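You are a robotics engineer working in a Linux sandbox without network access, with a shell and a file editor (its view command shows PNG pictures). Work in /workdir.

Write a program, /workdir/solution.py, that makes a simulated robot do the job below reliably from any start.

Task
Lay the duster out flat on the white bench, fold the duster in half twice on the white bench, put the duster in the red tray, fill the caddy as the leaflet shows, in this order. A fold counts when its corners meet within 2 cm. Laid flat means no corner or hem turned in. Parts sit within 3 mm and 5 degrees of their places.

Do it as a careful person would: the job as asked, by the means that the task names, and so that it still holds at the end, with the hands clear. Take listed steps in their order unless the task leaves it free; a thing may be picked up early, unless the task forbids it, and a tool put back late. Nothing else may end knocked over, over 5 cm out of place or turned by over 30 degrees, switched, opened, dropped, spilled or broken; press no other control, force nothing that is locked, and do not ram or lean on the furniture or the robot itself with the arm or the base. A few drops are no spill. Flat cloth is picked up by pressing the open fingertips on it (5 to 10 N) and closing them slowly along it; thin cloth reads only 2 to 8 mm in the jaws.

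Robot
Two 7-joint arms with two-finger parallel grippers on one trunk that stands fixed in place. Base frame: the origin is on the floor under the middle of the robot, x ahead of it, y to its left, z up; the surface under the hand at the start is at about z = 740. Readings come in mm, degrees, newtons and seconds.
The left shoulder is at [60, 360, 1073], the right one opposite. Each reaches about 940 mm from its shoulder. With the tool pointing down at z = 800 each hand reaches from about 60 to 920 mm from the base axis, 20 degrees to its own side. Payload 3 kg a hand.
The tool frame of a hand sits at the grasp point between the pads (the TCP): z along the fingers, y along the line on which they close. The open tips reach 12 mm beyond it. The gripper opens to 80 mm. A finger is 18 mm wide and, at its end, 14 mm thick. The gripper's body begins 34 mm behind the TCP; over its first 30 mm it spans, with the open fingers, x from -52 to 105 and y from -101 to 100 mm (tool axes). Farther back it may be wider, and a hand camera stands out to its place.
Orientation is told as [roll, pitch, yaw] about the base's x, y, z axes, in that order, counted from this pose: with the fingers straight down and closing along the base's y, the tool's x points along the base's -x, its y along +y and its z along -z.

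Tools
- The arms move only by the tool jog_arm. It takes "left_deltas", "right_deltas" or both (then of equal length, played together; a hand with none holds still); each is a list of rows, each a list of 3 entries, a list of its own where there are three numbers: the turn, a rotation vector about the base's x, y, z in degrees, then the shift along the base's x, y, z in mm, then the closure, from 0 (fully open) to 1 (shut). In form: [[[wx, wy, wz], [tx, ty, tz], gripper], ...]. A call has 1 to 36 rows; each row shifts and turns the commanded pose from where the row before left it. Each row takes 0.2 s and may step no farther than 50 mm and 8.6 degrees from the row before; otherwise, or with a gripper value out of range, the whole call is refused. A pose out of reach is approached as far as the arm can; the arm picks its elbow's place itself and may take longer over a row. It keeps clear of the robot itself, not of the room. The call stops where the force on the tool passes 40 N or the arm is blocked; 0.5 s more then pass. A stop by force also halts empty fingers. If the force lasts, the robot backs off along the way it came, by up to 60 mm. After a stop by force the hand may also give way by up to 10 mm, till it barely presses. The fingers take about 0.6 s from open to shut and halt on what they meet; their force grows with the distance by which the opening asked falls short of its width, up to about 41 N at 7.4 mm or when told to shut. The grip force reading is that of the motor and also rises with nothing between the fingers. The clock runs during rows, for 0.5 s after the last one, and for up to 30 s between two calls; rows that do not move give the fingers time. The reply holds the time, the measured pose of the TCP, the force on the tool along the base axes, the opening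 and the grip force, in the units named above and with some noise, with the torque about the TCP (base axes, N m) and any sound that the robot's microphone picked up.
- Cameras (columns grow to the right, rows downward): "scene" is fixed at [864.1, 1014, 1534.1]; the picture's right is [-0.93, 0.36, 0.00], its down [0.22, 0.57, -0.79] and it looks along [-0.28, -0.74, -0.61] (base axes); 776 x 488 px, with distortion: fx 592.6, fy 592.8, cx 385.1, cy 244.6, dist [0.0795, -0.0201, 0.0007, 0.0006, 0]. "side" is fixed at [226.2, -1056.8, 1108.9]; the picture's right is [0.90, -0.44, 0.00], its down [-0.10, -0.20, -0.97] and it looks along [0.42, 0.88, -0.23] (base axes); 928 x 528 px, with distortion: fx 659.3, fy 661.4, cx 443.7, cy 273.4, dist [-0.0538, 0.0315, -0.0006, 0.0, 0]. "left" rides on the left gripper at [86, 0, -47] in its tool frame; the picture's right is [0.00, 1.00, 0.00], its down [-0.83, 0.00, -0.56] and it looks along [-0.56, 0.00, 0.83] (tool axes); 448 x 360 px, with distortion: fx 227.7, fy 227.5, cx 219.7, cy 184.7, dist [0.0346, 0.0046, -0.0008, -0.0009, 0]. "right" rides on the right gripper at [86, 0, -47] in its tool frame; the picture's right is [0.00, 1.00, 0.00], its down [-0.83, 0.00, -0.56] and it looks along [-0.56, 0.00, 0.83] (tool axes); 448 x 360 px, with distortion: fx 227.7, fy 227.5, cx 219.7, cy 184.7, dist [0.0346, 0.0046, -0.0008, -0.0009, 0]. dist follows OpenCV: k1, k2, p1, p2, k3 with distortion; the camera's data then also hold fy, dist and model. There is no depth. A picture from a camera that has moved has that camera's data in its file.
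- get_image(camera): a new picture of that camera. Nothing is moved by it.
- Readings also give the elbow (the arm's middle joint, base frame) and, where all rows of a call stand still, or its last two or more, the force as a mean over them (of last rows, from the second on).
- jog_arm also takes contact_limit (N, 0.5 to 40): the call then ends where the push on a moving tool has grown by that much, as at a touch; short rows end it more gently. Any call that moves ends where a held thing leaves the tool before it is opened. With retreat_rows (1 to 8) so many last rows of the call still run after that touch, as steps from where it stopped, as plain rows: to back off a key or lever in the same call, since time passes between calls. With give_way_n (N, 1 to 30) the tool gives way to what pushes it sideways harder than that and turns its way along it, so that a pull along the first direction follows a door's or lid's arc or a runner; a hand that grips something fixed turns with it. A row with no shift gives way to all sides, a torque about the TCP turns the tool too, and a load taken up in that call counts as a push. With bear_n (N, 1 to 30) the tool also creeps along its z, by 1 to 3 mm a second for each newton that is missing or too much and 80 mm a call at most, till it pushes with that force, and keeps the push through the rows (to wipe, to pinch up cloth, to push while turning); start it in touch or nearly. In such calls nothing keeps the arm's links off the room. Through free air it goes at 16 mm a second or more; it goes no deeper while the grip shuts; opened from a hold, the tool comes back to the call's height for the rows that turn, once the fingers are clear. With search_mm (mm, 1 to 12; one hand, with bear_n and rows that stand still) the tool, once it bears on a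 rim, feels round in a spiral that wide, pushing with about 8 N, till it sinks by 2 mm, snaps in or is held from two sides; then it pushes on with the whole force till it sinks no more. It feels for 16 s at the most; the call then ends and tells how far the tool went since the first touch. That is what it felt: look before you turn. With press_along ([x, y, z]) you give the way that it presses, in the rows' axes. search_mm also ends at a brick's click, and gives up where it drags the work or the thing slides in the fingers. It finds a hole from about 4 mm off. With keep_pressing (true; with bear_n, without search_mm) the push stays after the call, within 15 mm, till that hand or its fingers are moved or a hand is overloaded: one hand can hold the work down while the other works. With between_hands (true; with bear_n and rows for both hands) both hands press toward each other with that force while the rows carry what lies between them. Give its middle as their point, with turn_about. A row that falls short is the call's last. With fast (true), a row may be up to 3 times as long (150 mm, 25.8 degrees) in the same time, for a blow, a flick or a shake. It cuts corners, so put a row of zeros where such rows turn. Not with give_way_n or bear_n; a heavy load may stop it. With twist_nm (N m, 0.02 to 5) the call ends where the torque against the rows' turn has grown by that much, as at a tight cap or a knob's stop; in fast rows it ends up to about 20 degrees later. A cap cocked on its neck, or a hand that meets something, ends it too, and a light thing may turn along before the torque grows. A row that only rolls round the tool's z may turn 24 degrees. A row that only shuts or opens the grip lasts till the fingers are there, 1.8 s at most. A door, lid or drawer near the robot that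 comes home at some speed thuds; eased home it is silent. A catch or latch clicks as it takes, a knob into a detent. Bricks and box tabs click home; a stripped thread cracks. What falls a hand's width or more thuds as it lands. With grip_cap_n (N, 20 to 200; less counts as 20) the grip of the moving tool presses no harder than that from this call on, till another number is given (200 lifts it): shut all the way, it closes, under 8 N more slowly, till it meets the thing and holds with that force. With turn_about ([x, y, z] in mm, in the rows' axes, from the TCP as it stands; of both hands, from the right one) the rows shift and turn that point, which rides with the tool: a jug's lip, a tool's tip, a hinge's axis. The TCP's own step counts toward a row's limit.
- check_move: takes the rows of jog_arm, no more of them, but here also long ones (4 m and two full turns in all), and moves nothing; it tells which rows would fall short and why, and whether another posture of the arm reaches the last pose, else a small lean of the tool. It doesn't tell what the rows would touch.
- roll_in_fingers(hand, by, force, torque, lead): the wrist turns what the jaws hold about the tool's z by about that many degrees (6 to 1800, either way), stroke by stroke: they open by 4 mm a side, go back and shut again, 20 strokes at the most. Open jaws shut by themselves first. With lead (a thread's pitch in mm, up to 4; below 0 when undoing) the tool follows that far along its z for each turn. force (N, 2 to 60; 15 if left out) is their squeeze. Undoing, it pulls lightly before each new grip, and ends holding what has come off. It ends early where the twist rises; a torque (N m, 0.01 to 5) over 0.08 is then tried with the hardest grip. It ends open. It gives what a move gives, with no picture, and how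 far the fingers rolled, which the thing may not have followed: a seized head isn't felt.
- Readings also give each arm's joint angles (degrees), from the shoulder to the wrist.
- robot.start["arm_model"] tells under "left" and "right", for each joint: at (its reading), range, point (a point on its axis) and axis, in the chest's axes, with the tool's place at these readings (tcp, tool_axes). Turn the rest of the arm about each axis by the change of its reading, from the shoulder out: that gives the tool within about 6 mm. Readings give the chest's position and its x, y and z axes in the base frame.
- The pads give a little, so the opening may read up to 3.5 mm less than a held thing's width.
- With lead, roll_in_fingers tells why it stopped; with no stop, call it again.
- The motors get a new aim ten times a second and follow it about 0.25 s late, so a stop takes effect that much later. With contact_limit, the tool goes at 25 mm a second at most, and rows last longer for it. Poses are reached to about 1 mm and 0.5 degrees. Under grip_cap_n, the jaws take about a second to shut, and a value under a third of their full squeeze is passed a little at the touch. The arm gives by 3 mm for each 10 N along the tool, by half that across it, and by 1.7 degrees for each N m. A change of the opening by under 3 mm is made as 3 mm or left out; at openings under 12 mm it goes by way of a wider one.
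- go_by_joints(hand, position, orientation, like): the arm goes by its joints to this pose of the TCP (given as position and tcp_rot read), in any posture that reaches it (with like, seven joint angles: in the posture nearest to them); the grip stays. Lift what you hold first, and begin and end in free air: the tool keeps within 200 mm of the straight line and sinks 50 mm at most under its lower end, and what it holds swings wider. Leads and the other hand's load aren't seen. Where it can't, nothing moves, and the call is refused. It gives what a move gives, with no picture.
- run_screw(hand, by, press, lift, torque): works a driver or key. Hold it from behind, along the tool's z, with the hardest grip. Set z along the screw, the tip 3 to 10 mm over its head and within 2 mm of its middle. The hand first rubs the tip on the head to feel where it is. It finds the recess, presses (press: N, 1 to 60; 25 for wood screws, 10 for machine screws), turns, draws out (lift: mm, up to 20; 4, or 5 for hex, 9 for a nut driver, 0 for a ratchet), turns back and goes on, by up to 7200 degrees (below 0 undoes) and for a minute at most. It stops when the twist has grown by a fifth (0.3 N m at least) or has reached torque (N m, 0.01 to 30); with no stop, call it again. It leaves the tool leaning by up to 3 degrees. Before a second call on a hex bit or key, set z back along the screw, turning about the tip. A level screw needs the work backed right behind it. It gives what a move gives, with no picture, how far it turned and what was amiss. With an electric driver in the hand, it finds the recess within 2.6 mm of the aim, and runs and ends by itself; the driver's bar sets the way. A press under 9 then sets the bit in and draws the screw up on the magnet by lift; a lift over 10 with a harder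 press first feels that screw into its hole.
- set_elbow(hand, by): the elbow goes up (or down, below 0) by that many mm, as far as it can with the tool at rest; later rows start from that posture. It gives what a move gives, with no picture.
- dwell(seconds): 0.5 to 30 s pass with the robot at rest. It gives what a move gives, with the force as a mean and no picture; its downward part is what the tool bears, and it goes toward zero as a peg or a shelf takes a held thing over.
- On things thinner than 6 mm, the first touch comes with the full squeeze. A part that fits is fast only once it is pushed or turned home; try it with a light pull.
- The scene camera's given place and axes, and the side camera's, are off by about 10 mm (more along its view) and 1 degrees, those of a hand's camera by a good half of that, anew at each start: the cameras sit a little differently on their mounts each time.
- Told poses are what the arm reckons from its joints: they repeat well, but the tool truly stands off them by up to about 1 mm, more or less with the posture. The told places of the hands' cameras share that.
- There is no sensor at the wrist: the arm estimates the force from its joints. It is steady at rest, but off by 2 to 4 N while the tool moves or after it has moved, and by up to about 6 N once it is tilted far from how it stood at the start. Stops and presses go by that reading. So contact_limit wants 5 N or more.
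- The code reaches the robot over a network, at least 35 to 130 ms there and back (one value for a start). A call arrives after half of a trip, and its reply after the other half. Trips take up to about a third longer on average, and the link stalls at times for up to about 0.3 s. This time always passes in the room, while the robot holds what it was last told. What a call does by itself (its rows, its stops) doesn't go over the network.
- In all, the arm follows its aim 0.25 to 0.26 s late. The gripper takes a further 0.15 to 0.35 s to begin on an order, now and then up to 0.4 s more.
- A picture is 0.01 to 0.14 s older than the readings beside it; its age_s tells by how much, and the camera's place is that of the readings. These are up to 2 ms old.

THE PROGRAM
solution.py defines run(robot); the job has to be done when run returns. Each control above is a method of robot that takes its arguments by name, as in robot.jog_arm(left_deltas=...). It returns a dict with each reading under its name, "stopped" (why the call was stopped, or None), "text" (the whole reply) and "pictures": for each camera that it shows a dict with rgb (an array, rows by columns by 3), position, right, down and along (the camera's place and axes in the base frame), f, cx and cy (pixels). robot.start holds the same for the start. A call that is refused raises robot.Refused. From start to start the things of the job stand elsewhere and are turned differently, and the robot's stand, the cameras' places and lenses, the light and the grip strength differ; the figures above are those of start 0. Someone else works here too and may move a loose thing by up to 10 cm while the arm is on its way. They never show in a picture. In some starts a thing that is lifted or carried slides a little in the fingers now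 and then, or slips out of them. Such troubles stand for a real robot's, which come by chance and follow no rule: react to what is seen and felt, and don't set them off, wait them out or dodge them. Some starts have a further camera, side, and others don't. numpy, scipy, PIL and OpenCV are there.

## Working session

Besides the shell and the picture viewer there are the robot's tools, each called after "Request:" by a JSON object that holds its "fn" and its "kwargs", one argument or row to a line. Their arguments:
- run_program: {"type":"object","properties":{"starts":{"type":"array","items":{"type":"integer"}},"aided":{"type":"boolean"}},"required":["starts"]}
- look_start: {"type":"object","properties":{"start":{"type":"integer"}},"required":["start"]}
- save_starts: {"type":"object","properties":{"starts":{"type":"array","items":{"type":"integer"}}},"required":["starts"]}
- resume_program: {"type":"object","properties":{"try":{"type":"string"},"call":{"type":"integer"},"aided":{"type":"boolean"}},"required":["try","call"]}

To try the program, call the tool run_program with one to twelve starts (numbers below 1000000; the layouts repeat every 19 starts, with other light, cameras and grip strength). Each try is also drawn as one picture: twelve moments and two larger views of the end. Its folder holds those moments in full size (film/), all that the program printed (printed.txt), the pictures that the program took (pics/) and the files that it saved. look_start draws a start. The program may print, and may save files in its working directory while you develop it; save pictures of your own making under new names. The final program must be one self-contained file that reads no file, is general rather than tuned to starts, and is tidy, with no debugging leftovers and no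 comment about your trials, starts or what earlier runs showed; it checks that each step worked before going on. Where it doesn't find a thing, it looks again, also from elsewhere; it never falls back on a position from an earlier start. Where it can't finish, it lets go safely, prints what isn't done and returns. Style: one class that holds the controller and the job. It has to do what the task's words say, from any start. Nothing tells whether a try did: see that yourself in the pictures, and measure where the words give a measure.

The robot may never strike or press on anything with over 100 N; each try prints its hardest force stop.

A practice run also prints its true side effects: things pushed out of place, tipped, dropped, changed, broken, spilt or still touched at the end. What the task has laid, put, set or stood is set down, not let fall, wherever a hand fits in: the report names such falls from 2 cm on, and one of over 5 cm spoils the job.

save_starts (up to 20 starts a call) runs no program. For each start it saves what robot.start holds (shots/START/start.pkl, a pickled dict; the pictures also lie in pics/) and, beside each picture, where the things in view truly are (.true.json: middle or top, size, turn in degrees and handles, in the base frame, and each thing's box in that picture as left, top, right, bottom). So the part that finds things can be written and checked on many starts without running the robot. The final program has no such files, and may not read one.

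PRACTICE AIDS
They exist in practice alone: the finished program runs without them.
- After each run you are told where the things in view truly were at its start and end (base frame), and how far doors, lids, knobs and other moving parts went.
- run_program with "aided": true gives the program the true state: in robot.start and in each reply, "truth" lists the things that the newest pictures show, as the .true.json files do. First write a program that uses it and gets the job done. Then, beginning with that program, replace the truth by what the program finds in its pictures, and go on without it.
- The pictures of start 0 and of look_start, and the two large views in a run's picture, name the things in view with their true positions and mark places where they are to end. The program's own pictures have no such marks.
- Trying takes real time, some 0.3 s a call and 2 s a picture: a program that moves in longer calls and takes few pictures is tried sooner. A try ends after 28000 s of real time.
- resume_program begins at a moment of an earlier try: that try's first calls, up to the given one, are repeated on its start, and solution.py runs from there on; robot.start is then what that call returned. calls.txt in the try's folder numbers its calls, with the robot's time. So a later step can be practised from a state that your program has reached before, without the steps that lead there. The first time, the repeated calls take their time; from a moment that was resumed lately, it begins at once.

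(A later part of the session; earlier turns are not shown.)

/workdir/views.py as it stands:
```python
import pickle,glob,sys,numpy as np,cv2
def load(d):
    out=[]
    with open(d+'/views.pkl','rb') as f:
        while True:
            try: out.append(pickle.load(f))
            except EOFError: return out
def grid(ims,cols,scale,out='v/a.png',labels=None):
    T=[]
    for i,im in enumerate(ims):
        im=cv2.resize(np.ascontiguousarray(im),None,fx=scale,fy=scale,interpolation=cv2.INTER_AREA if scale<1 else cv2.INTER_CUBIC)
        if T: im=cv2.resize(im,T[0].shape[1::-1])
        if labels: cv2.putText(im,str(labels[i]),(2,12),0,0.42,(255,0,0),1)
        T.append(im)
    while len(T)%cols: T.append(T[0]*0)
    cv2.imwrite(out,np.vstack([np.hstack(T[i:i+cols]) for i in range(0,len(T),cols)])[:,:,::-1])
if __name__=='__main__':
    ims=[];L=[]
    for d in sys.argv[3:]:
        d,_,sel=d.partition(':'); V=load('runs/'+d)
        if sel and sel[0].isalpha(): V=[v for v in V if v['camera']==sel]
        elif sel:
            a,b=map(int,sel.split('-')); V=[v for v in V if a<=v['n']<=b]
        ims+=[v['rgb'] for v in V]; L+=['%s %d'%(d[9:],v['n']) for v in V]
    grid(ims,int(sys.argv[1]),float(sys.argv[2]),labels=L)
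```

Request:
{"fn": "run_program", "kwargs": {
  "starts": [0,1,2,3,4,5,6,7,8,9,10,11],
  "aided": true
}}

```text
start 0: the program ran to its end; ended at 382 s after 131 calls; force stops 0; side effects: kit tray was pushed out of place; picture: runs/012_start0/film.png
truly, at the start (base frame, mm): duster middle [550.0, -4.0, 762.0], its own corners [[452.0, 65.0, 750.0], [511.0, -35.0, 742.0], [512.0, -84.0, 755.0], [622.0, 50.0, 741.0]], 28% lying open; white bench top [648.0, 50.0, 740.0], turned -90.0 degrees; red tray top [498.0, -275.0, 744.0], turned -90.0 degrees; cleaning caddy middle [621.0, 270.0, 757.0], turned -176.0 degrees; alcohol bottle middle [447.0, 396.0, 792.0], turned -6.0 degrees; swab tube middle [419.0, 326.0, 791.0], turned 10.0 degrees; contact cleaner can middle [482.0, 592.0, 794.0], turned -78.0 degrees; inspection loupe middle [414.0, 464.0, 769.0], turned 41.0 degrees; abrasive block middle [525.0, 416.0, 772.0], turned -118.0 degrees; grease pot middle [448.0, 218.0, 770.0], turned 63.0 degrees; terminal brush middle [355.0, 509.0, 781.0], turned -93.0 degrees; red tray middle [498.0, -275.0, 752.0], turned -90.0 degrees; leaflet middle [854.0, 342.0, 873.0], turned -87.0 degrees
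truly, at the end (base frame, mm): duster middle [630.0, -236.0, 746.0], its own corners [[665.0, -349.0, 743.0], [550.0, -268.0, 741.0], [670.0, -24.0, 752.0], [491.0, -211.0, 755.0]], 48% lying open; white bench top [648.0, 50.0, 740.0], turned -90.0 degrees; red tray top [861.0, -364.0, 744.0], turned -90.0 degrees; cleaning caddy middle [621.0, 270.0, 757.0], turned -176.0 degrees; alcohol bottle middle [447.0, 396.0, 792.0], turned -6.0 degrees; swab tube middle [419.0, 326.0, 791.0], turned 10.0 degrees; contact cleaner can middle [482.0, 592.0, 794.0], turned -78.0 degrees; inspection loupe middle [414.0, 464.0, 769.0], turned 41.0 degrees; abrasive block middle [525.0, 416.0, 772.0], turned -118.0 degrees; grease pot middle [448.0, 218.0, 770.0], turned 63.0 degrees; terminal brush middle [355.0, 509.0, 781.0], turned -93.0 degrees; red tray middle [861.0, -364.0, 752.0], turned -90.0 degrees; leaflet middle [854.0, 342.0, 873.0], turned -87.0 degrees

start 1: the program ran to its end; ended at 383 s after 148 calls; force stops 0; side effects: kit tray was pushed out of place; picture: runs/012_start1/film.png
truly, at the start (base frame, mm): duster middle [618.0, -84.0, 762.0], its own corners [[515.0, -71.0, 747.0], [587.0, -127.0, 741.0], [587.0, -180.0, 749.0], [633.0, 16.0, 741.0]], 21% lying open; white bench top [698.0, -50.0, 740.0], turned -90.0 degrees; red tray top [548.0, -375.0, 744.0], turned -90.0 degrees; cleaning caddy middle [615.0, 269.0, 757.0], turned 142.0 degrees; alcohol bottle middle [440.0, 329.0, 792.0], turned 83.0 degrees; swab tube middle [372.0, 362.0, 791.0], turned -125.0 degrees; contact cleaner can middle [422.0, 74.0, 794.0], turned 111.0 degrees; inspection loupe middle [432.0, 415.0, 769.0], turned 81.0 degrees; abrasive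 block middle [587.0, 87.0, 772.0], turned -123.0 degrees; grease pot middle [399.0, 484.0, 770.0], turned 10.0 degrees; terminal brush middle [522.0, 475.0, 781.0], turned 139.0 degrees; leaflet middle [860.0, 168.0, 873.0], turned -90.0 degrees; red tray middle [548.0, -375.0, 752.0], turned -90.0 degrees
truly, at the end (base frame, mm): duster middle [572.0, -193.0, 742.0], its own corners [[417.0, -369.0, 741.0], [651.0, -348.0, 745.0], [672.0, -21.0, 748.0], [408.0, -37.0, 741.0]], 87% lying open; white bench top [698.0, -50.0, 740.0], turned -90.0 degrees; red tray top [911.0, -464.0, 744.0], turned -90.0 degrees; cleaning caddy middle [615.0, 269.0, 757.0], turned 142.0 degrees; alcohol bottle middle [440.0, 329.0, 792.0], turned 83.0 degrees; swab tube middle [372.0, 362.0, 791.0], turned -125.0 degrees; contact cleaner can middle [422.0, 74.0, 794.0], turned 111.0 degrees; inspection loupe middle [432.0, 415.0, 769.0], turned 81.0 degrees; abrasive block middle [587.0, 87.0, 772.0], turned -123.0 degrees; grease pot middle [399.0, 484.0, 770.0], turned 10.0 degrees; terminal brush middle [522.0, 475.0, 781.0], turned 139.0 degrees; red tray middle [911.0, -464.0, 752.0], turned -90.0 degrees; leaflet middle [860.0, 168.0, 873.0], turned -90.0 degrees

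start 2: the program ran to its end; ended at 409 s after 166 calls; force stops 0; side effects: kit tray was pushed out of place; picture: runs/012_start2/film.png
truly, at the start (base frame, mm): duster middle [625.0, -122.0, 760.0], its own corners [[535.0, -35.0, 753.0], [558.0, -129.0, 742.0], [564.0, -223.0, 744.0], [697.0, -52.0, 741.0]], 24% lying open; white bench top [648.0, -50.0, 740.0], turned -90.0 degrees; red tray top [498.0, -375.0, 744.0], turned -90.0 degrees; cleaning caddy middle [627.0, 150.0, 757.0], turned -177.0 degrees; alcohol bottle middle [479.0, 39.0, 792.0], turned -163.0 degrees; swab tube middle [410.0, 399.0, 791.0], turned -166.0 degrees; contact cleaner can middle [435.0, 150.0, 794.0], turned -65.0 degrees; inspection loupe middle [435.0, 295.0, 769.0], turned 65.0 degrees; abrasive block middle [541.0, 294.0, 772.0], turned 130.0 degrees; grease pot middle [480.0, 481.0, 770.0], turned 82.0 degrees; terminal brush middle [360.0, 384.0, 781.0], turned 119.0 degrees; leaflet middle [866.0, 223.0, 873.0], turned -90.0 degrees; red tray middle [498.0, -375.0, 752.0], turned -90.0 degrees
truly, at the end (base frame, mm): duster middle [578.0, -485.0, 756.0], its own corners [[511.0, -432.0, 741.0], [501.0, -353.0, 752.0], [525.0, -454.0, 753.0], [588.0, -509.0, 742.0]], 25% lying open; red tray top [861.0, -463.0, 744.0], turned -90.0 degrees; cleaning caddy middle [627.0, 150.0, 757.0], turned -177.0 degrees; alcohol bottle middle [479.0, 39.0, 792.0], turned -163.0 degrees; swab tube middle [410.0, 399.0, 791.0], turned -166.0 degrees; contact cleaner can middle [435.0, 150.0, 794.0], turned -65.0 degrees; inspection loupe middle [435.0, 295.0, 769.0], turned 65.0 degrees; abrasive block middle [541.0, 294.0, 772.0], turned 130.0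 degrees; grease pot middle [480.0, 481.0, 770.0], turned 82.0 degrees; terminal brush middle [360.0, 384.0, 781.0], turned 119.0 degrees; red tray middle [861.0, -463.0, 752.0], turned -90.0 degrees

start 3: the program ran to its end; ended at 337 s after 126 calls; force stops 0; side effects: kit tray was pushed out of place; picture: runs/012_start3/film.png
truly, at the start (base frame, mm): duster middle [673.0, -46.0, 763.0], its own corners [[586.0, -3.0, 756.0], [635.0, -62.0, 741.0], [648.0, -121.0, 763.0], [695.0, 54.0, 741.0]], 24% lying open; white bench top [698.0, -50.0, 740.0], turned -90.0 degrees; red tray top [548.0, -375.0, 744.0], turned -90.0 degrees; cleaning caddy middle [662.0, 286.0, 757.0], turned -173.0 degrees; alcohol bottle middle [450.0, 202.0, 792.0], turned 91.0 degrees; swab tube middle [423.0, 260.0, 791.0], turned -133.0 degrees; contact cleaner can middle [561.0, 433.0, 794.0], turned 146.0 degrees; inspection loupe middle [428.0, -21.0, 769.0], turned -109.0 degrees; abrasive block middle [476.0, 505.0, 772.0], turned 79.0 degrees; grease pot middle [444.0, 399.0, 770.0], turned 61.0 degrees; terminal brush middle [573.0, 63.0, 781.0], turned -148.0 degrees; red tray middle [548.0, -375.0, 752.0], turned -90.0 degrees
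truly, at the end (base frame, mm): duster middle [602.0, -508.0, 762.0], its own corners [[639.0, -538.0, 741.0], [566.0, -460.0, 770.0], [610.0, -473.0, 751.0], [532.0, -441.0, 741.0]], 20% lying open; white bench top [698.0, -50.0, 740.0], turned -90.0 degrees; red tray top [911.0, -464.0, 744.0], turned -90.0 degrees; cleaning caddy middle [662.0, 286.0, 757.0], turned -173.0 degrees; alcohol bottle middle [450.0, 202.0, 792.0], turned 91.0 degrees; swab tube middle [423.0, 260.0, 791.0], turned -133.0 degrees; contact cleaner can middle [561.0, 433.0, 794.0], turned 146.0 degrees; inspection loupe middle [428.0, -21.0, 769.0], turned -109.0 degrees; abrasive block middle [476.0, 505.0, 772.0], turned 79.0 degrees; grease pot middle [444.0, 399.0, 770.0], turned 61.0 degrees; terminal brush middle [573.0, 63.0, 781.0], turned -148.0 degrees; red tray middle [911.0, -464.0, 752.0], turned -90.0 degrees

start 4: the program ran to its end; ended at 188 s after 70 calls; force stops 0; side effects: kit cloth on the floor; kit tray was pushed out of place; picture: runs/012_start4/film.png
truly, at the start (base frame, mm): duster middle [583.0, -17.0, 761.0], its own corners [[490.0, 55.0, 741.0], [559.0, -33.0, 741.0], [547.0, -68.0, 751.0], [652.0, 66.0, 741.0]], 25% lying open; white bench top [648.0, 50.0, 740.0], turned -90.0 degrees; red tray top [498.0, -275.0, 744.0], turned -90.0 degrees; cleaning caddy middle [615.0, 296.0, 757.0], turned 35.0 degrees; alcohol bottle middle [328.0, 433.0, 792.0], turned -119.0 degrees; swab tube middle [339.0, 507.0, 791.0], turned 49.0 degrees; contact cleaner can middle [431.0, 587.0, 794.0], turned -142.0 degrees; inspection loupe middle [403.0, 330.0, 769.0], turned 61.0 degrees; abrasive block middle [401.0, 247.0, 772.0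], turned -85.0 degrees; grease pot middle [445.0, 458.0, 770.0], turned -86.0 degrees; terminal brush middle [536.0, 133.0, 781.0], turned 44.0 degrees; red tray middle [498.0, -275.0, 752.0], turned -90.0 degrees
truly, at the end (base frame, mm): duster middle [268.0, -343.0, 12.0], its own corners [[168.0, -498.0, 22.0], [263.0, -226.0, 6.0], [364.0, -171.0, 22.0], [145.0, -361.0, 27.0]], 36% lying open; white bench top [648.0, 50.0, 740.0], turned -90.0 degrees; red tray top [862.0, -364.0, 744.0], turned -90.0 degrees; cleaning caddy middle [615.0, 296.0, 757.0], turned 35.0 degrees; alcohol bottle middle [328.0, 433.0, 792.0], turned -119.0 degrees; swab tube middle [339.0, 507.0, 791.0], turned 49.0 degrees; contact cleaner can middle [431.0, 587.0, 794.0], turned -142.0 degrees; inspection loupe middle [403.0, 330.0, 769.0], turned 61.0 degrees; abrasive block middle [401.0, 247.0, 772.0], turned -85.0 degrees; grease pot middle [445.0, 458.0, 770.0], turned -86.0 degrees; terminal brush middle [536.0, 133.0, 781.0], turned 44.0 degrees

start 5: the program ran to its end; ended at 401 s after 145 calls; force stops 1, the hardest at 40 N; side effects: kit tray was pushed out of place; picture: runs/012_start5/film.png
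truly, at the start (base frame, mm): duster middle [614.0, -78.0, 764.0], its own corners [[524.0, -16.0, 752.0], [551.0, -94.0, 742.0], [565.0, -138.0, 741.0], [667.0, -25.0, 741.0]], 23% lying open; white bench top [748.0, -50.0, 740.0], turned -90.0 degrees; red tray top [598.0, -375.0, 744.0], turned -90.0 degrees; cleaning caddy middle [704.0, 179.0, 757.0], turned 116.0 degrees; alcohol bottle middle [466.0, 270.0, 792.0], turned 69.0 degrees; swab tube middle [494.0, 371.0, 791.0], turned 94.0 degrees; contact cleaner can middle [554.0, 224.0, 794.0], turned 12.0 degrees; inspection loupe middle [516.0, 74.0, 769.0], turned -83.0 degrees; abrasive block middle [478.0, 438.0, 772.0], turned 157.0 degrees; grease pot middle [601.0, 347.0, 770.0], turned -19.0 degrees; terminal brush middle [539.0, 133.0, 781.0], turned 179.0 degrees; red tray middle [598.0, -375.0, 752.0], turned -90.0 degrees; leaflet middle [953.0, 213.0, 873.0], turned -98.0 degrees
truly, at the end (base frame, mm): duster middle [689.0, -259.0, 747.0], its own corners [[632.0, -329.0, 741.0], [688.0, -297.0, 744.0], [772.0, -49.0, 749.0], [498.0, -218.0, 741.0]], 56% lying open; white bench top [748.0, -50.0, 740.0], turned -90.0 degrees; red tray top [954.0, -465.0, 744.0], turned -90.0 degrees; cleaning caddy middle [704.0, 179.0, 757.0], turned 116.0 degrees; alcohol bottle middle [466.0, 270.0, 792.0], turned 69.0 degrees; swab tube middle [494.0, 371.0, 791.0], turned 94.0 degrees; contact cleaner can middle [554.0, 224.0, 794.0], turned 12.0 degrees; inspection loupe middle [516.0, 74.0, 769.0], turned -83.0 degrees; abrasive block middle [478.0, 438.0, 772.0], turned 157.0 degrees; grease pot middle [601.0, 347.0, 770.0], turned -19.0 degrees; terminal brush middle [539.0, 133.0, 781.0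], turned 179.0 degrees; red tray middle [954.0, -465.0, 752.0], turned -90.0 degrees; leaflet middle [953.0, 213.0, 873.0], turned -98.0 degrees

start 6: the program ran to its end; ended at 349 s after 123 calls; force stops 1, the hardest at 40 N; side effects: kit tray was pushed out of place; picture: runs/012_start6/film.png
truly, at the start (base frame, mm): duster middle [617.0, -48.0, 763.0], its own corners [[518.0, 3.0, 746.0], [578.0, -75.0, 754.0], [577.0, -117.0, 745.0], [719.0, 10.0, 741.0]], 26% lying open; white bench top [698.0, 0.0, 740.0], turned -90.0 degrees; red tray top [548.0, -325.0, 744.0], turned -90.0 degrees; cleaning caddy middle [701.0, 246.0, 757.0], turned 70.0 degrees; alcohol bottle middle [502.0, 254.0, 792.0], turned 150.0 degrees; swab tube middle [438.0, 487.0, 791.0], turned -97.0 degrees; contact cleaner can middle [570.0, 231.0, 794.0], turned -176.0 degrees; inspection loupe middle [408.0, 149.0, 769.0], turned 174.0 degrees; abrasive block middle [434.0, 304.0, 772.0], turned 128.0 degrees; grease pot middle [507.0, 113.0, 770.0], turned 92.0 degrees; terminal brush middle [496.0, 439.0, 781.0], turned 4.0 degrees; red tray middle [548.0, -325.0, 752.0], turned -90.0 degrees
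truly, at the end (base frame, mm): duster middle [645.0, -257.0, 746.0], its own corners [[488.0, -259.0, 741.0], [722.0, -461.0, 752.0], [512.0, -281.0, 742.0], [694.0, -40.0, 745.0]], 47% lying open; white bench top [698.0, 0.0, 740.0], turned -90.0 degrees; red tray top [912.0, -416.0, 744.0], turned -90.0 degrees; cleaning caddy middle [701.0, 246.0, 757.0], turned 70.0 degrees; alcohol bottle middle [502.0, 254.0, 792.0], turned 150.0 degrees; swab tube middle [438.0, 487.0, 791.0], turned -97.0 degrees; contact cleaner can middle [570.0, 231.0, 794.0], turned -176.0 degrees; inspection loupe middle [408.0, 149.0, 769.0], turned 174.0 degrees; abrasive block middle [434.0, 304.0, 772.0], turned 128.0 degrees; grease pot middle [507.0, 113.0, 770.0], turned 92.0 degrees; terminal brush middle [496.0, 439.0, 781.0], turned 4.0 degrees; red tray middle [912.0, -416.0, 752.0], turned -90.0 degrees; leaflet middle [922.0, 294.0, 873.0], turned -90.0 degrees

start 7: the program ran to its end; ended at 401 s after 158 calls; force stops 0; side effects: kit cloth on the floor; kit tray was pushed out of place; picture: runs/012_start7/film.png
truly, at the start (base frame, mm): duster middle [589.0, -24.0, 762.0], its own corners [[516.0, 68.0, 741.0], [571.0, -38.0, 741.0], [597.0, -191.0, 741.0], [631.0, 47.0, 741.0]], 31% lying open; white bench top [648.0, -50.0, 740.0], turned -90.0 degrees; red tray top [498.0, -375.0, 744.0], turned -90.0 degrees; cleaning caddy middle [595.0, 293.0, 757.0], turned 95.0 degrees; alcohol bottle middle [500.0, 473.0, 792.0], turned 126.0 degrees; swab tube middle [451.0, 308.0, 791.0], turned 71.0 degrees; contact cleaner can middle [332.0, 104.0, 794.0], turned 123.0 degrees; inspection loupe middle [445.0, 389.0, 769.0], turned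 157.0 degrees; abrasive block middle [427.0, 66.0, 772.0], turned 92.0 degrees; grease pot middle [493.0, 70.0, 770.0], turned -123.0 degrees; terminal brush middle [440.0, 205.0, 781.0], turned 92.0 degrees; leaflet middle [809.0, 313.0, 873.0], turned -91.0 degrees; red tray middle [498.0, -375.0, 752.0], turned -90.0 degrees
truly, at the end (base frame, mm): duster middle [307.0, -250.0, 12.0], its own corners [[252.0, -80.0, 1.0], [156.0, -279.0, 16.0], [285.0, -419.0, 1.0], [427.0, -155.0, 1.0]], 44% lying open; white bench top [648.0, -50.0, 740.0], turned -90.0 degrees; red tray top [861.0, -464.0, 744.0], turned -90.0 degrees; cleaning caddy middle [595.0, 293.0, 757.0], turned 95.0 degrees; alcohol bottle middle [500.0, 473.0, 792.0], turned 126.0 degrees; swab tube middle [451.0, 308.0, 791.0], turned 71.0 degrees; contact cleaner can middle [332.0, 104.0, 794.0], turned 123.0 degrees; inspection loupe middle [445.0, 389.0, 769.0], turned 157.0 degrees; abrasive block middle [427.0, 66.0, 772.0], turned 92.0 degrees; grease pot middle [493.0, 70.0, 770.0], turned -123.0 degrees; terminal brush middle [440.0, 205.0, 781.0], turned 92.0 degrees

start 8: the program ran to its end; ended at 382 s after 136 calls; force stops 0; side effects: kit tray was pushed out of place; picture: runs/012_start8/film.png
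truly, at the start (base frame, mm): duster middle [676.0, 35.0, 765.0], its own corners [[589.0, 96.0, 752.0], [617.0, 19.0, 755.0], [612.0, -38.0, 741.0], [725.0, 128.0, 741.0]], 23% lying open; white bench top [748.0, 50.0, 740.0], turned -90.0 degrees; red tray top [598.0, -275.0, 744.0], turned -90.0 degrees; cleaning caddy middle [729.0, 270.0, 757.0], turned 75.0 degrees; alcohol bottle middle [626.0, 464.0, 792.0], turned 160.0 degrees; swab tube middle [537.0, 111.0, 791.0], turned -91.0 degrees; contact cleaner can middle [494.0, 430.0, 794.0], turned -141.0 degrees; inspection loupe middle [531.0, 255.0, 769.0], turned 39.0 degrees; abrasive block middle [595.0, 558.0, 772.0], turned 48.0 degrees; grease pot middle [707.0, 508.0, 770.0], turned 25.0 degrees; terminal brush middle [563.0, 491.0, 781.0], turned -69.0 degrees; red tray middle [598.0, -275.0, 752.0], turned -90.0 degrees
truly, at the end (base frame, mm): duster middle [700.0, -242.0, 749.0], its own corners [[670.0, -319.0, 756.0], [549.0, -243.0, 741.0], [756.0, -21.0, 755.0], [607.0, -274.0, 759.0]], 38% lying open; white bench top [748.0, 50.0, 740.0], turned -90.0 degrees; red tray top [953.0, -364.0, 744.0], turned -90.0 degrees; cleaning caddy middle [729.0, 270.0, 757.0], turned 75.0 degrees; alcohol bottle middle [626.0, 464.0, 792.0], turned 160.0 degrees; swab tube middle [537.0, 111.0, 791.0], turned -91.0 degrees; contact cleaner can middle [494.0, 430.0, 794.0], turned -141.0 degrees; inspection loupe middle [531.0, 255.0, 769.0], turned 39.0 degrees; abrasive block middle [595.0, 558.0, 772.0], turned 48.0 degrees; grease pot middle [707.0, 508.0, 770.0], turned 25.0 degrees; terminal brush middle [563.0, 491.0, 781.0], turned -69.0 degrees; red tray middle [953.0, -364.0, 752.0],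 turned -90.0 degrees

start 9: the program ran to its end; ended at 426 s after 159 calls; force stops 6, the hardest at 43 N; side effects: kit tray was pushed out of place; picture: runs/012_start9/film.png
truly, at the start (base frame, mm): duster middle [452.0, -127.0, 763.0], its own corners [[359.0, -64.0, 752.0], [406.0, -143.0, 757.0], [414.0, -190.0, 756.0], [524.0, -72.0, 741.0]], 26% lying open; white bench top [598.0, -50.0, 740.0], turned -90.0 degrees; red tray top [448.0, -375.0, 744.0], turned -90.0 degrees; cleaning caddy middle [528.0, 171.0, 757.0], turned 105.0 degrees; alcohol bottle middle [351.0, 209.0, 792.0], turned 8.0 degrees; swab tube middle [381.0, 494.0, 791.0], turned -41.0 degrees; contact cleaner can middle [332.0, 322.0, 794.0], turned -30.0 degrees; inspection loupe middle [395.0, 305.0, 769.0], turned 2.0 degrees; abrasive block middle [563.0, 401.0, 772.0], turned 174.0 degrees; grease pot middle [388.0, 53.0, 770.0], turned 99.0 degrees; terminal brush middle [477.0, 453.0, 781.0], turned -1.0 degrees; red tray middle [448.0, -375.0, 752.0], turned -90.0 degrees; leaflet middle [780.0, 196.0, 873.0], turned -89.0 degrees
truly, at the end (base frame, mm): duster middle [539.0, -473.0, 760.0], its own corners [[484.0, -373.0, 745.0], [603.0, -574.0, 741.0], [575.0, -489.0, 745.0], [522.0, -405.0, 741.0]], 23% lying open; white bench top [598.0, -50.0, 740.0], turned -90.0 degrees; red tray top [823.0, -469.0, 744.0], turned -92.0 degrees; cleaning caddy middle [528.0, 171.0, 757.0], turned 105.0 degrees; alcohol bottle middle [351.0, 209.0, 792.0], turned 8.0 degrees; swab tube middle [381.0, 494.0, 791.0], turned -41.0 degrees; contact cleaner can middle [332.0, 322.0, 794.0], turned -30.0 degrees; inspection loupe middle [395.0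, 305.0, 769.0], turned 2.0 degrees; abrasive block middle [563.0, 401.0, 772.0], turned 174.0 degrees; grease pot middle [388.0, 53.0, 770.0], turned 99.0 degrees; terminal brush middle [477.0, 453.0, 781.0], turned -1.0 degrees; red tray middle [823.0, -469.0, 752.0], turned -92.0 degrees; leaflet middle [780.0, 196.0, 873.0], turned -89.0 degrees

start 10: the program ran to its end; ended at 357 s after 131 calls; force stops 0; side effects: kit tray was pushed out of place; picture: runs/012_start10/film.png
truly, at the start (base frame, mm): duster middle [624.0, -121.0, 763.0], its own corners [[550.0, -24.0, 741.0], [583.0, -131.0, 741.0], [564.0, -223.0, 742.0], [707.0, -76.0, 741.0]], 28% lying open; white bench top [748.0, -50.0, 740.0], turned -90.0 degrees; red tray top [598.0, -375.0, 744.0], turned -90.0 degrees; cleaning caddy middle [720.0, 296.0, 757.0], turned 38.0 degrees; alcohol bottle middle [424.0, 51.0, 792.0], turned 112.0 degrees; swab tube middle [543.0, 407.0, 791.0], turned 70.0 degrees; contact cleaner can middle [493.0, 125.0, 794.0], turned -135.0 degrees; inspection loupe middle [443.0, 259.0, 769.0], turned 122.0 degrees; abrasive block middle [518.0, 330.0, 772.0], turned 28.0 degrees; grease pot middle [640.0, 71.0, 770.0], turned -168.0 degrees; terminal brush middle [708.0, 56.0, 781.0], turned -96.0 degrees; red tray middle [598.0, -375.0, 752.0], turned -90.0 degrees
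truly, at the end (base frame, mm): duster middle [726.0, -298.0, 750.0], its own corners [[764.0, -68.0, 742.0], [763.0, -358.0, 741.0], [605.0, -440.0, 742.0], [620.0, -344.0, 751.0]], 33% lying open; white bench top [748.0, -50.0, 740.0], turned -90.0 degrees; red tray top [953.0, -465.0, 744.0], turned -90.0 degrees; cleaning caddy middle [720.0, 296.0, 757.0], turned 38.0 degrees; alcohol bottle middle [424.0, 51.0, 792.0], turned 112.0 degrees; swab tube middle [543.0, 407.0, 791.0], turned 70.0 degrees; contact cleaner can middle [493.0, 125.0, 794.0], turned -135.0 degrees; inspection loupe middle [443.0, 259.0, 769.0], turned 122.0 degrees; abrasive block middle [518.0, 330.0, 772.0], turned 28.0 degrees; grease pot middle [640.0, 71.0, 770.0], turned -168.0 degrees; terminal brush middle [708.0, 56.0, 781.0], turned -96.0 degrees; red tray middle [953.0, -465.0, 752.0], turned -90.0 degrees; leaflet middle [971.0, 241.0, 873.0], turned -91.0 degrees

start 11: the program ran to its end; ended at 363 s after 122 calls; force stops 0; side effects: kit tray was pushed out of place; picture: runs/012_start11/film.png
truly, at the start (base frame, mm): duster middle [617.0, -5.0, 761.0], its own corners [[540.0, 79.0, 751.0], [565.0, -13.0, 742.0], [547.0, -124.0, 748.0], [746.0, 44.0, 741.0]], 30% lying open; white bench top [698.0, 0.0, 740.0], turned -90.0 degrees; red tray top [548.0, -325.0, 744.0], turned -90.0 degrees; cleaning caddy middle [706.0, 382.0, 757.0], turned 72.0 degrees; alcohol bottle middle [485.0, 178.0, 792.0], turned 109.0 degrees; swab tube middle [462.0, 60.0, 791.0], turned 84.0 degrees; contact cleaner can middle [551.0, 440.0, 794.0], turned 44.0 degrees; inspection loupe middle [571.0, 275.0, 769.0], turned 163.0 degrees; abrasive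 block middle [684.0, 214.0, 772.0], turned 76.0 degrees; grease pot middle [469.0, 431.0, 770.0], turned -172.0 degrees; terminal brush middle [451.0, 275.0, 781.0], turned -37.0 degrees; red tray middle [548.0, -325.0, 752.0], turned -90.0 degrees
truly, at the end (base frame, mm): duster middle [553.0, -253.0, 743.0], its own corners [[718.0, -106.0, 749.0], [704.0, -370.0, 764.0], [395.0, -324.0, 748.0], [391.0, -98.0, 741.0]], 79% lying open; white bench top [698.0, 0.0, 740.0], turned -90.0 degrees; red tray top [911.0, -415.0, 744.0], turned -90.0 degrees; cleaning caddy middle [706.0, 382.0, 757.0], turned 72.0 degrees; alcohol bottle middle [485.0, 178.0, 792.0], turned 109.0 degrees; swab tube middle [462.0, 60.0, 791.0], turned 84.0 degrees; contact cleaner can middle [551.0, 440.0, 794.0], turned 44.0 degrees; inspection loupe middle [571.0, 275.0, 769.0], turned 163.0 degrees; abrasive block middle [684.0, 214.0, 772.0], turned 76.0 degrees; grease pot middle [469.0, 431.0, 770.0], turned -172.0 degrees; terminal brush middle [451.0, 275.0, 781.0], turned -37.0 degrees; red tray middle [911.0, -415.0, 752.0], turned -90.0 degrees
```

```bash
cd /workdir; for i in 0 1 2 3 4 5 6 7 8 9 10 11; do echo "== $i: $(grep -E 'DO|FLAT|FOLD|lost|SHORT|STOP' runs/012_start$i/log.txt | sed -E 's/^\[ *([0-9]+)[^]]*\] //; s/DO (.) area ([0-9.]+).*/\1\2/; s/SHORT.*/short/; s/STOP.*/stop/' | tr '\n' ' ')"; done
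```

```text
== 0: D0.26 T0.32 E0.56 H0.89 FLAT FOLD1 [[91.0, -41.0], [-8.0, -53.0]] D0.54 T0.27 stop T0.32 stop H0.58 FLAT D0.95 T0.37 stop 
== 1: D0.18 D0.18 D0.16 T0.28 stop E0.42 E0.41 H0.55 H0.74 E0.72 D0.69 T0.30 stop E0.47 E0.80 H0.84 short E0.84 
== 2: D0.22 D0.26 D0.28 D0.27 D0.28 T0.37 short stop E0.57 H0.79 H0.78 D0.78 T0.35 short T0.35 stop E0.47 H0.79 H0.76 D0.74 D0.25 
== 3: D0.19 D0.20 short D0.17 D0.15 D0.21 D0.21 D0.19 D0.24 D0.22 D0.27 D0.22 D0.21 
== 4: D0.20 T0.28 stop E0.36 T0.43 stop stop E0.42 H0.60 stop lost 
== 5: D0.21 D0.21 T0.25 short stop T0.41 stop T0.41 short stop D0.36 T0.33 stop E0.52 H0.64 short H0.64 short D0.64 T0.63 stop E0.53 D0.63 T0.26 stop 
== 6: D0.23 T0.30 stop E0.41 T0.40 stop D0.42 T0.26 stop short T0.35 stop T0.56 stop T0.41 stop D0.37 T0.51 
== 7: D0.28 T0.28 stop H0.49 stop E0.49 short D0.43 T0.27 stop E0.38 short T0.42 stop stop H0.59 H0.93 H0.91 H0.88 H0.87 H0.88 H0.96 short lost 
== 8: short D0.20 short D0.25 D0.26 T0.21 short stop E0.40 E0.39 D0.33 D0.25 T0.26 short T0.26 short D0.26 T0.28 stop T0.35 short stop T0.34 stop 
== 9: D0.26 T0.45 stop E0.51 short E0.51 short D0.51 T0.35 stop T0.42 stop T0.42 stop D0.42 T0.42 stop T0.42 stop D0.42 T0.38 short stop E0.42 T0.45 stop D0.48 T0.26 stop T0.35 stop T0.35 stop D0.35 
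== 10: D0.27 T0.28 stop short T0.36 stop T0.38 short stop D0.33 T0.33 stop T0.34 stop E0.44 short short T0.33 stop D0.25 T0.25 T0.28 stop short 
== 11: D0.30 T0.29 stop T0.34 stop T0.35 E0.40 short T0.44 stop D0.31 T0.27 stop T0.41 E0.48 H0.75 
```

```bash
cd /workdir; python3 views.py 8 0.5 012_start0 012_start1 012_start7; cat runs/012_start0/log.txt | cut -c1-220 | head -70
```

```text
[  8  15.8|  26] TRUE look [[452, 65, 750], [511, -35, 742], [512, -84, 755], [622, 50, 741]] top 815.0 open 0.28
[  8  15.8|  26] DO D area 0.26 0.0 8.0 None
[  8  15.8|  26] draw_out [529. -81.   0.]
[ 12  26.5|  57] pinched {'right': 2.8}
[ 18  42.9| 118] TRUE look [[464, -173, 741], [527, -287, 766], [684, -514, 741], [449, -326, 741]] top 787.0 open 0.33
[ 18  42.9| 118] DO T area 0.32 0.0 8.0 [[463.0, -209.0], [653.0, -490.0]]
[ 22  67.4| 196] pinched {'left': 1.8, 'right': 3.0}
[ 24  72.5| 221] stretched 399
[ 29  85.7| 274] TRUE look [[648, -20, 741], [526, -283, 751], [686, -482, 743], [464, -275, 741]] top 766.0 open 0.58
[ 29  85.7| 274] DO E area 0.56 0.0 22.0 [[657.0, -54.0], [480.0, -271.0]]
[ 33  93.5| 296] pinched {'left': 2.2, 'right': 2.5}
[ 39 109.3| 349] TRUE look [[654, -49, 744], [392, -51, 750], [381, -383, 745], [666, -380, 747]] top 756.0 open 0.89
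[ 39 109.3| 349] sheet [[382.0, -46.0], [374.0, -379.0], [674.0, -377.0], [676.0, -47.0]] [332. 299. 329. 294.] stray 4.9 blunt 3.3
[ 39 109.3| 349] DO H area 0.89 8.0 8.0 [[390.0, -58.0], [385.0, -365.0]]
[ 43 117.8| 371] pinched {'left': 2.0, 'right': 2.5}
[ 49 132.8| 419] TRUE look [[351, -60, 741], [681, -60, 749], [699, -384, 748], [370, -395, 741]] top 754.0 open 0.99
[ 49 132.8| 419] sheet [[345.0, -57.0], [364.0, -395.0], [697.0, -376.0], [676.0, -49.0]] [338. 333. 327. 332.] stray 4.2 blunt 6.0
[ 49 132.8| 419] FLAT
[ 49 132.8| 419] camera off [ 4.7 -5.4  0. ]
[ 53 150.2| 474] pinched {'left': 2.2, 'right': 2.5}
[ 59 165.8| 526] TRUE fold1 [[333, -204, 741], [375, -238, 747], [699, -324, 746], [618, -382, 741]] top 767.0 open 0.55
[ 59 165.8| 526] sheet [[333.0, -212.0], [652.0, -399.0], [723.0, -213.0], [402.0, -80.0]] [371. 199. 347. 149.] stray 36.6 blunt 43.0
[ 59 165.8| 526] FOLD1 [[91.0, -41.0], [-8.0, -53.0]]
[ 61 167.2| 532] TRUE look [[333, -204, 741], [375, -238, 747], [699, -324, 746], [618, -382, 741]] top 767.0 open 0.55
[ 61 167.2| 532] DO D area 0.54 8.0 8.0 None
[ 61 167.2| 532] draw_out [ 510. -285.    0.]
[ 65 174.1| 550] pinched {'right': 3.0}
[ 71 190.9| 622] TRUE look [[668, -417, 741], [656, -392, 744], [622, -296, 742], [604, -339, 742]] top 783.0 open 0.28
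[ 71 190.9| 622] DO T area 0.27 0.0 8.0 [[524.0, -333.0], [661.0, -449.0]]
[ 75 212.4| 704] pinched {'left': 2.8, 'right': 3.2}
[ 77 217.7| 733] STOP stopped in row 5 (right hand): the force on the tool changed by as much as was asked; the commanded 
[ 77 217.7| 733] stretched 200
[ 82 231.4| 787] TRUE look [[550, -389, 744], [698, -272, 745], [625, -118, 741], [653, -202, 753]] top 780.0 open 0.33
[ 82 231.4| 787] DO T area 0.32 8.0 8.0 [[665.0, -95.0], [536.0, -337.0]]
[ 86 254.6| 875] pinched {'left': 4.8, 'right': 2.5}
[ 88 259.4| 899] STOP stopped in row 8 (right hand): the force on the tool changed by as much as was asked; the commanded 
[ 88 259.4| 899] stretched 326
[ 93 272.5| 948] TRUE look [[681, -418, 742], [432, -255, 741], [635, -6, 741], [591, -128, 752]] top 777.0 open 0.59
[ 93 272.5| 948] DO H area 0.58 8.0 8.0 [[620.0, -24.0], [439.0, -251.0]]
[ 97 281.0| 972] pinched {'left': 2.0, 'right': 2.0}
[103 296.6|1027] TRUE look [[352, -390, 741], [670, -369, 749], [679, -47, 744], [362, -69, 756]] top 756.0 open 0.99
[103 296.6|1027] sheet [[670.0, -43.0], [337.0, -60.0], [345.0, -387.0], [672.0, -375.0]] [334. 326. 327. 332.] stray 7.2 blunt 10.1
[103 296.6|1027] FLAT
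[103 296.6|1027] camera off [10.  -2.5  0. ]
[107 310.8|1068] pinched {'left': 2.0, 'right': 0.5}
[112 319.4|1092] TRUE look [[354, -387, 741], [669, -364, 749], [666, -41, 744], [379, -62, 756]] top 757.0 open 0.94
[112 319.4|1092] sheet [[661.0, -39.0], [352.0, -58.0], [344.0, -385.0], [673.0, -371.0]] [309. 327. 329. 333.] stray 7.5 blunt 10.4
[112 319.4|1092] DO D area 0.95 8.0 22.0 None
[112 319.4|1092] draw_out [ 459. -352.    0.]
[116 327.4|1109] pinched {'right': 2.5}
[122 344.6|1168] TRUE look [[649, -416, 751], [561, -319, 749], [529, -214, 741], [490, -355, 741]] top 778.0 open 0.37
[122 344.6|1168] DO T area 0.37 8.0 22.0 [[485.0, -232.0], [625.0, -462.0]]
[126 368.9|1250] pinched {'left': 3.5, 'right': 3.2}
[128 373.6|1271] STOP stopped in row 8 (right hand): the force on the tool changed by as much as was asked; the commanded 
[128 373.6|1271] stretched 320
```

View /workdir/v/a.png

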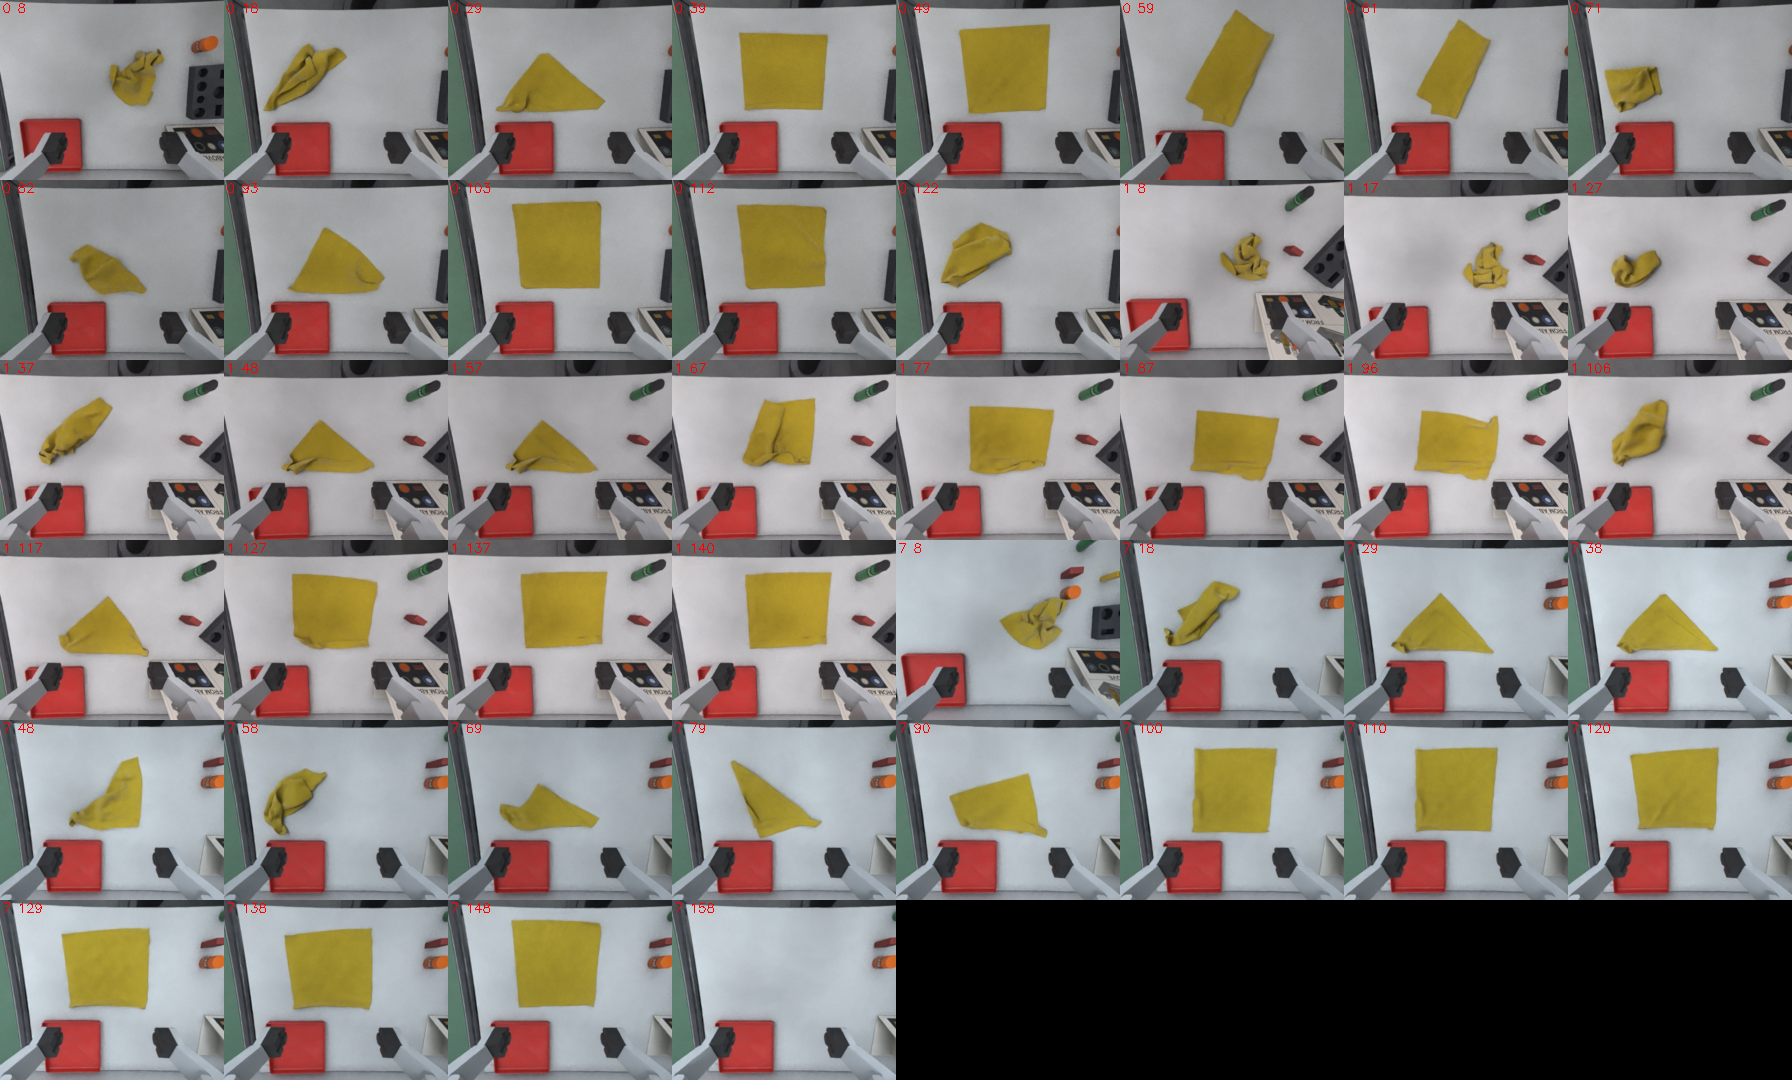

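```bash
cd /workdir; python3 views.py 10 0.42 012_start2 012_start3 012_start5 012_start6 012_start8 012_start9; for i in 2 3 4 5 7 8 9; do echo == $i; grep -E 'SHORT|pinched|draw_out|stretched' runs/012_start$i/log.txt | cut -c1-250 | sed -E 's/^\[ *([0-9]+)[^]]*\] /\1 /; s/pinched //; s/.left.: //g; s/.right.: //g' | tr '\n' ';'; echo; done
```

```text
== 2
8 draw_out [ 605. -200.    0.];12 {3.4};18 draw_out [ 501. -491.    0.];22 {3.5};28 draw_out [ 580. -551.    0.];32 {0.0};37 draw_out [ 556. -501.    0.];41 {5.1};47 draw_out [ 615. -601.    0.];51 {2.9};61 SHORT {([471.0, -375.0, 772.0], [472.0, -377.0, 777.0]), ([638.0, -570.0, 771.0], [640.0, -570.0, 777.0])} [];61 {2.4, 3.6};63 stretched 373;72 {2.8, 2.9};82 {0.0, 2.9};91 {0.3, 3.5};96 draw_out [ 428. -372.    0.];100 {2.8};107 SHORT {([378.0, -351.0, 900.0], [392.0, -363.0, 762.0]), ([633.0, -584.0, 893.0], [621.0, -571.0, 762.0])} ['row 20 (row 20: the arm would meet the other arm; short by 8.0 mm and 0.0 degrees)'];113 {3.7, 4.5};115 stretched 362;124 {2.8, 2.8};134 {2.0, 0.0};143 {2.0, 0.0};148 draw_out [ 579. -412.    0.];152 {3.9};158 draw_out [ 563. -514.    0.];162 {3.1};
== 3
8 draw_out [667. -76.   0.];12 {3.2};18 draw_out [ 681. -563.    0.];22 SHORT {([667.0, -542.0, 773.0], [670.0, -541.0, 782.0])} [];22 {3.2};28 draw_out [ 572. -512.    0.];32 {6.2};38 draw_out [ 605. -551.    0.];42 {7.6};48 draw_out [ 620. -582.    0.];52 {2.8};58 draw_out [ 620. -536.    0.];62 {2.5};68 draw_out [ 578. -516.    0.];72 {3.9};78 draw_out [ 529. -480.    0.];82 {5.5};88 draw_out [ 656. -553.    0.];92 {6.2};98 draw_out [ 594. -489.    0.];102 {3.2};108 draw_out [ 606. -526.    0.];112 {6.7};118 draw_out [ 614. -553.    0.];122 {4.6};
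== 4
8 draw_out [568. -82.   0.];12 {3.1};22 {3.1, 3.7};24 stretched 348;33 {3.1, 3.1};43 {2.5, 3.4};45 stretched 335;54 {3.1, 2.5};64 {2.5, 4.7};
== 5
8 draw_out [616. -72.   0.];12 {4.0};18 draw_out [ 645. -444.    0.];22 {4.8};32 SHORT {([556.0, -334.0, 769.0], [556.0, -335.0, 776.0]), ([728.0, -489.0, 772.0], [731.0, -490.0, 776.0])} [];32 {2.5, 2.8};34 stretched 343;43 {0.0, 3.8};52 SHORT {([720.0, -95.0, 769.0], [721.0, -97.0, 775.0]), ([767.0, -354.0, 772.0], [768.0, -354.0, 776.0])} [];52 {2.8, 4.8};54 stretched 344;59 draw_out [ 721. -418.    0.];63 {7.0};73 {3.2, 2.8};75 stretched 335;84 {2.5, 2.5};91 SHORT {([443.0, -73.0, 941.0], [470.0, -100.0, 762.0]), ([749.0, -127.0, 957.0], [737.0, -110.0, 762.0])} ['row 21 (row 21: joint 1 at its end (1 is at the shoulder); short by 11.0 mm and 7.0 degrees)'];94 SHORT {([443.0, -74.0, 941.0], [470.0, -100.0, 762.0]), ([751.0, -125.0, 952.0], [737.0, -109.0, 762.0])} ['row 21 (row 21: joint 1 at its end (1 is at the shoulder); short by 6.0 mm and 4.0 degrees)'];96 draw_out [ 461. -280.    0.];100 {0.0};109 {2.5, 4.2};111 stretched 312;120 {2.5, 2.5};126 draw_out [ 646. -328.    0.];130 {4.2};140 {2.5, 4.0};142 stretched 278;
== 7
8 draw_out [ 570. -112.    0.];12 {2.0};22 {3.0, 4.2};24 stretched 337;33 {0.6, 2.0};42 SHORT {([510.0, -333.0, 770.0], [510.0, -335.0, 776.0]), ([616.0, -449.0, 773.0], [617.0, -451.0, 776.0])} [];42 {2.8, 2.8};48 draw_out [ 642. -403.    0.];52 {2.4};62 {2.8, 2.8};64 stretched 310;73 {2.4, 4.4};75 SHORT {([661.0, -160.0, 762.0], [660.0, -160.0, 761.0]), ([663.0, -412.0, 768.0], [660.0, -413.0, 761.0])} [];83 {5.6, 3.6};85 stretched 313;94 {2.4, 2.0};104 {3.2, 3.2};114 {3.0, 2.8};124 {0.0, 2.0};133 {0.0, 2.0};142 {1.8, 2.0};152 {2.4, 2.0};154 SHORT {([283.0, -156.0, 1043.0], [660.0, -156.0, 761.0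]), ([284.0, -460.0, 1036.0], [660.0, -460.0, 761.0])} ['row 10 (row 10: the arm would meet the other arm; short by 9.0 mm and 0.0 degrees)'];
== 8
7 SHORT {([421.0, 200.0, 1060.0], [420.0, 200.0, 1060.0]), ([717.0, -142.0, 1096.0], [694.0, -92.0, 1132.0])} ['row 13 (row 13: the arm is stretched; short by 8.0 mm and 2.0 degrees)'];8 draw_out [674.   4.   0.];12 SHORT {([682.0, 28.0, 769.0], [682.0, 30.0, 776.0])} [];12 {3.0};18 draw_out [ 703. -475.    0.];22 {6.2};28 draw_out [ 678. -478.    0.];32 {4.6};42 SHORT {([593.0, -264.0, 769.0], [594.0, -264.0, 775.0]), ([714.0, -457.0, 771.0], [715.0, -456.0, 775.0])} [];42 {3.2, 6.2};44 stretched 372;53 {2.5, 4.6};63 {2.5, 5.1};69 draw_out [ 735. -296.    0.];73 {7.8};79 draw_out [ 628. -445.    0.];83 {3.0};90 SHORT {([495.0, -290.0, 942.0], [522.0, -348.0, 762.0]), ([725.0, -466.0, 939.0], [709.0, -468.0, 762.0])} ['row 19 (row 19: the arm would meet the other arm; short by 20.0 mm and 2.0 degrees)'];93 SHORT {([500.0, -310.0, 934.0], [524.0, -343.0, 762.0]), ([733.0, -471.0, 929.0], [713.0, -458.0, 762.0])} ['row 20 (row 20: the arm would meet the other arm; short by 22.0 mm and 2.0 degrees)'];95 draw_out [ 643. -457.    0.];99 {2.3};109 {2.3, 8.5};111 stretched 350;120 SHORT {([750.0, -80.0, 771.0], [750.0, -80.0, 776.0]), ([755.0, -375.0, 770.0], [756.0, -376.0, 776.0])} [];120 {3.2, 9.0};122 stretched 357;131 {3.5, 4.4};133 stretched 321;
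== 9
13 draw_out [ 443. -199.    0.];17 {4.9};27 {3.1, 2.4};29 stretched 396;35 SHORT {([465.0, -312.0, 935.0], [483.0, -346.0, 762.0]), ([691.0, -562.0, 930.0], [674.0, -545.0, 762.0])} ['row 18 (row 18: the arm would meet the other arm; short by 18.0 mm and 2.0 degrees)'];38 SHORT {([467.0, -325.0, 930.0], [483.0, -345.0, 762.0]), ([691.0, -562.0, 930.0], [674.0, -545.0, 762.0])} ['row 18 (row 18: the arm would meet the other arm; short by 4.0 mm and 0.0 degrees)'];40 draw_out [ 644. -512.    0.];44 {3.6};54 {3.1, 4.2};56 stretched 376;67 draw_out [ 600. -452.    0.];71 {0.0};82 draw_out [ 525. -390.    0.];86 {2.7};96 SHORT {([449.0, -349.0, 770.0], [449.0, -349.0, 776.0]), ([614.0, -558.0, 773.0], [614.0, -558.0, 776.0])} [];96 {3.7, 3.6};98 stretched 286;107 {7.0, 2.4};117 {3.6, 4.2};119 stretched 234;124 draw_out [ 656. -396.    0.];128 {4.2};138 {3.2, 4.1};140 stretched 296;151 draw_out [ 597. -423.    0.];155 {3.4};
```

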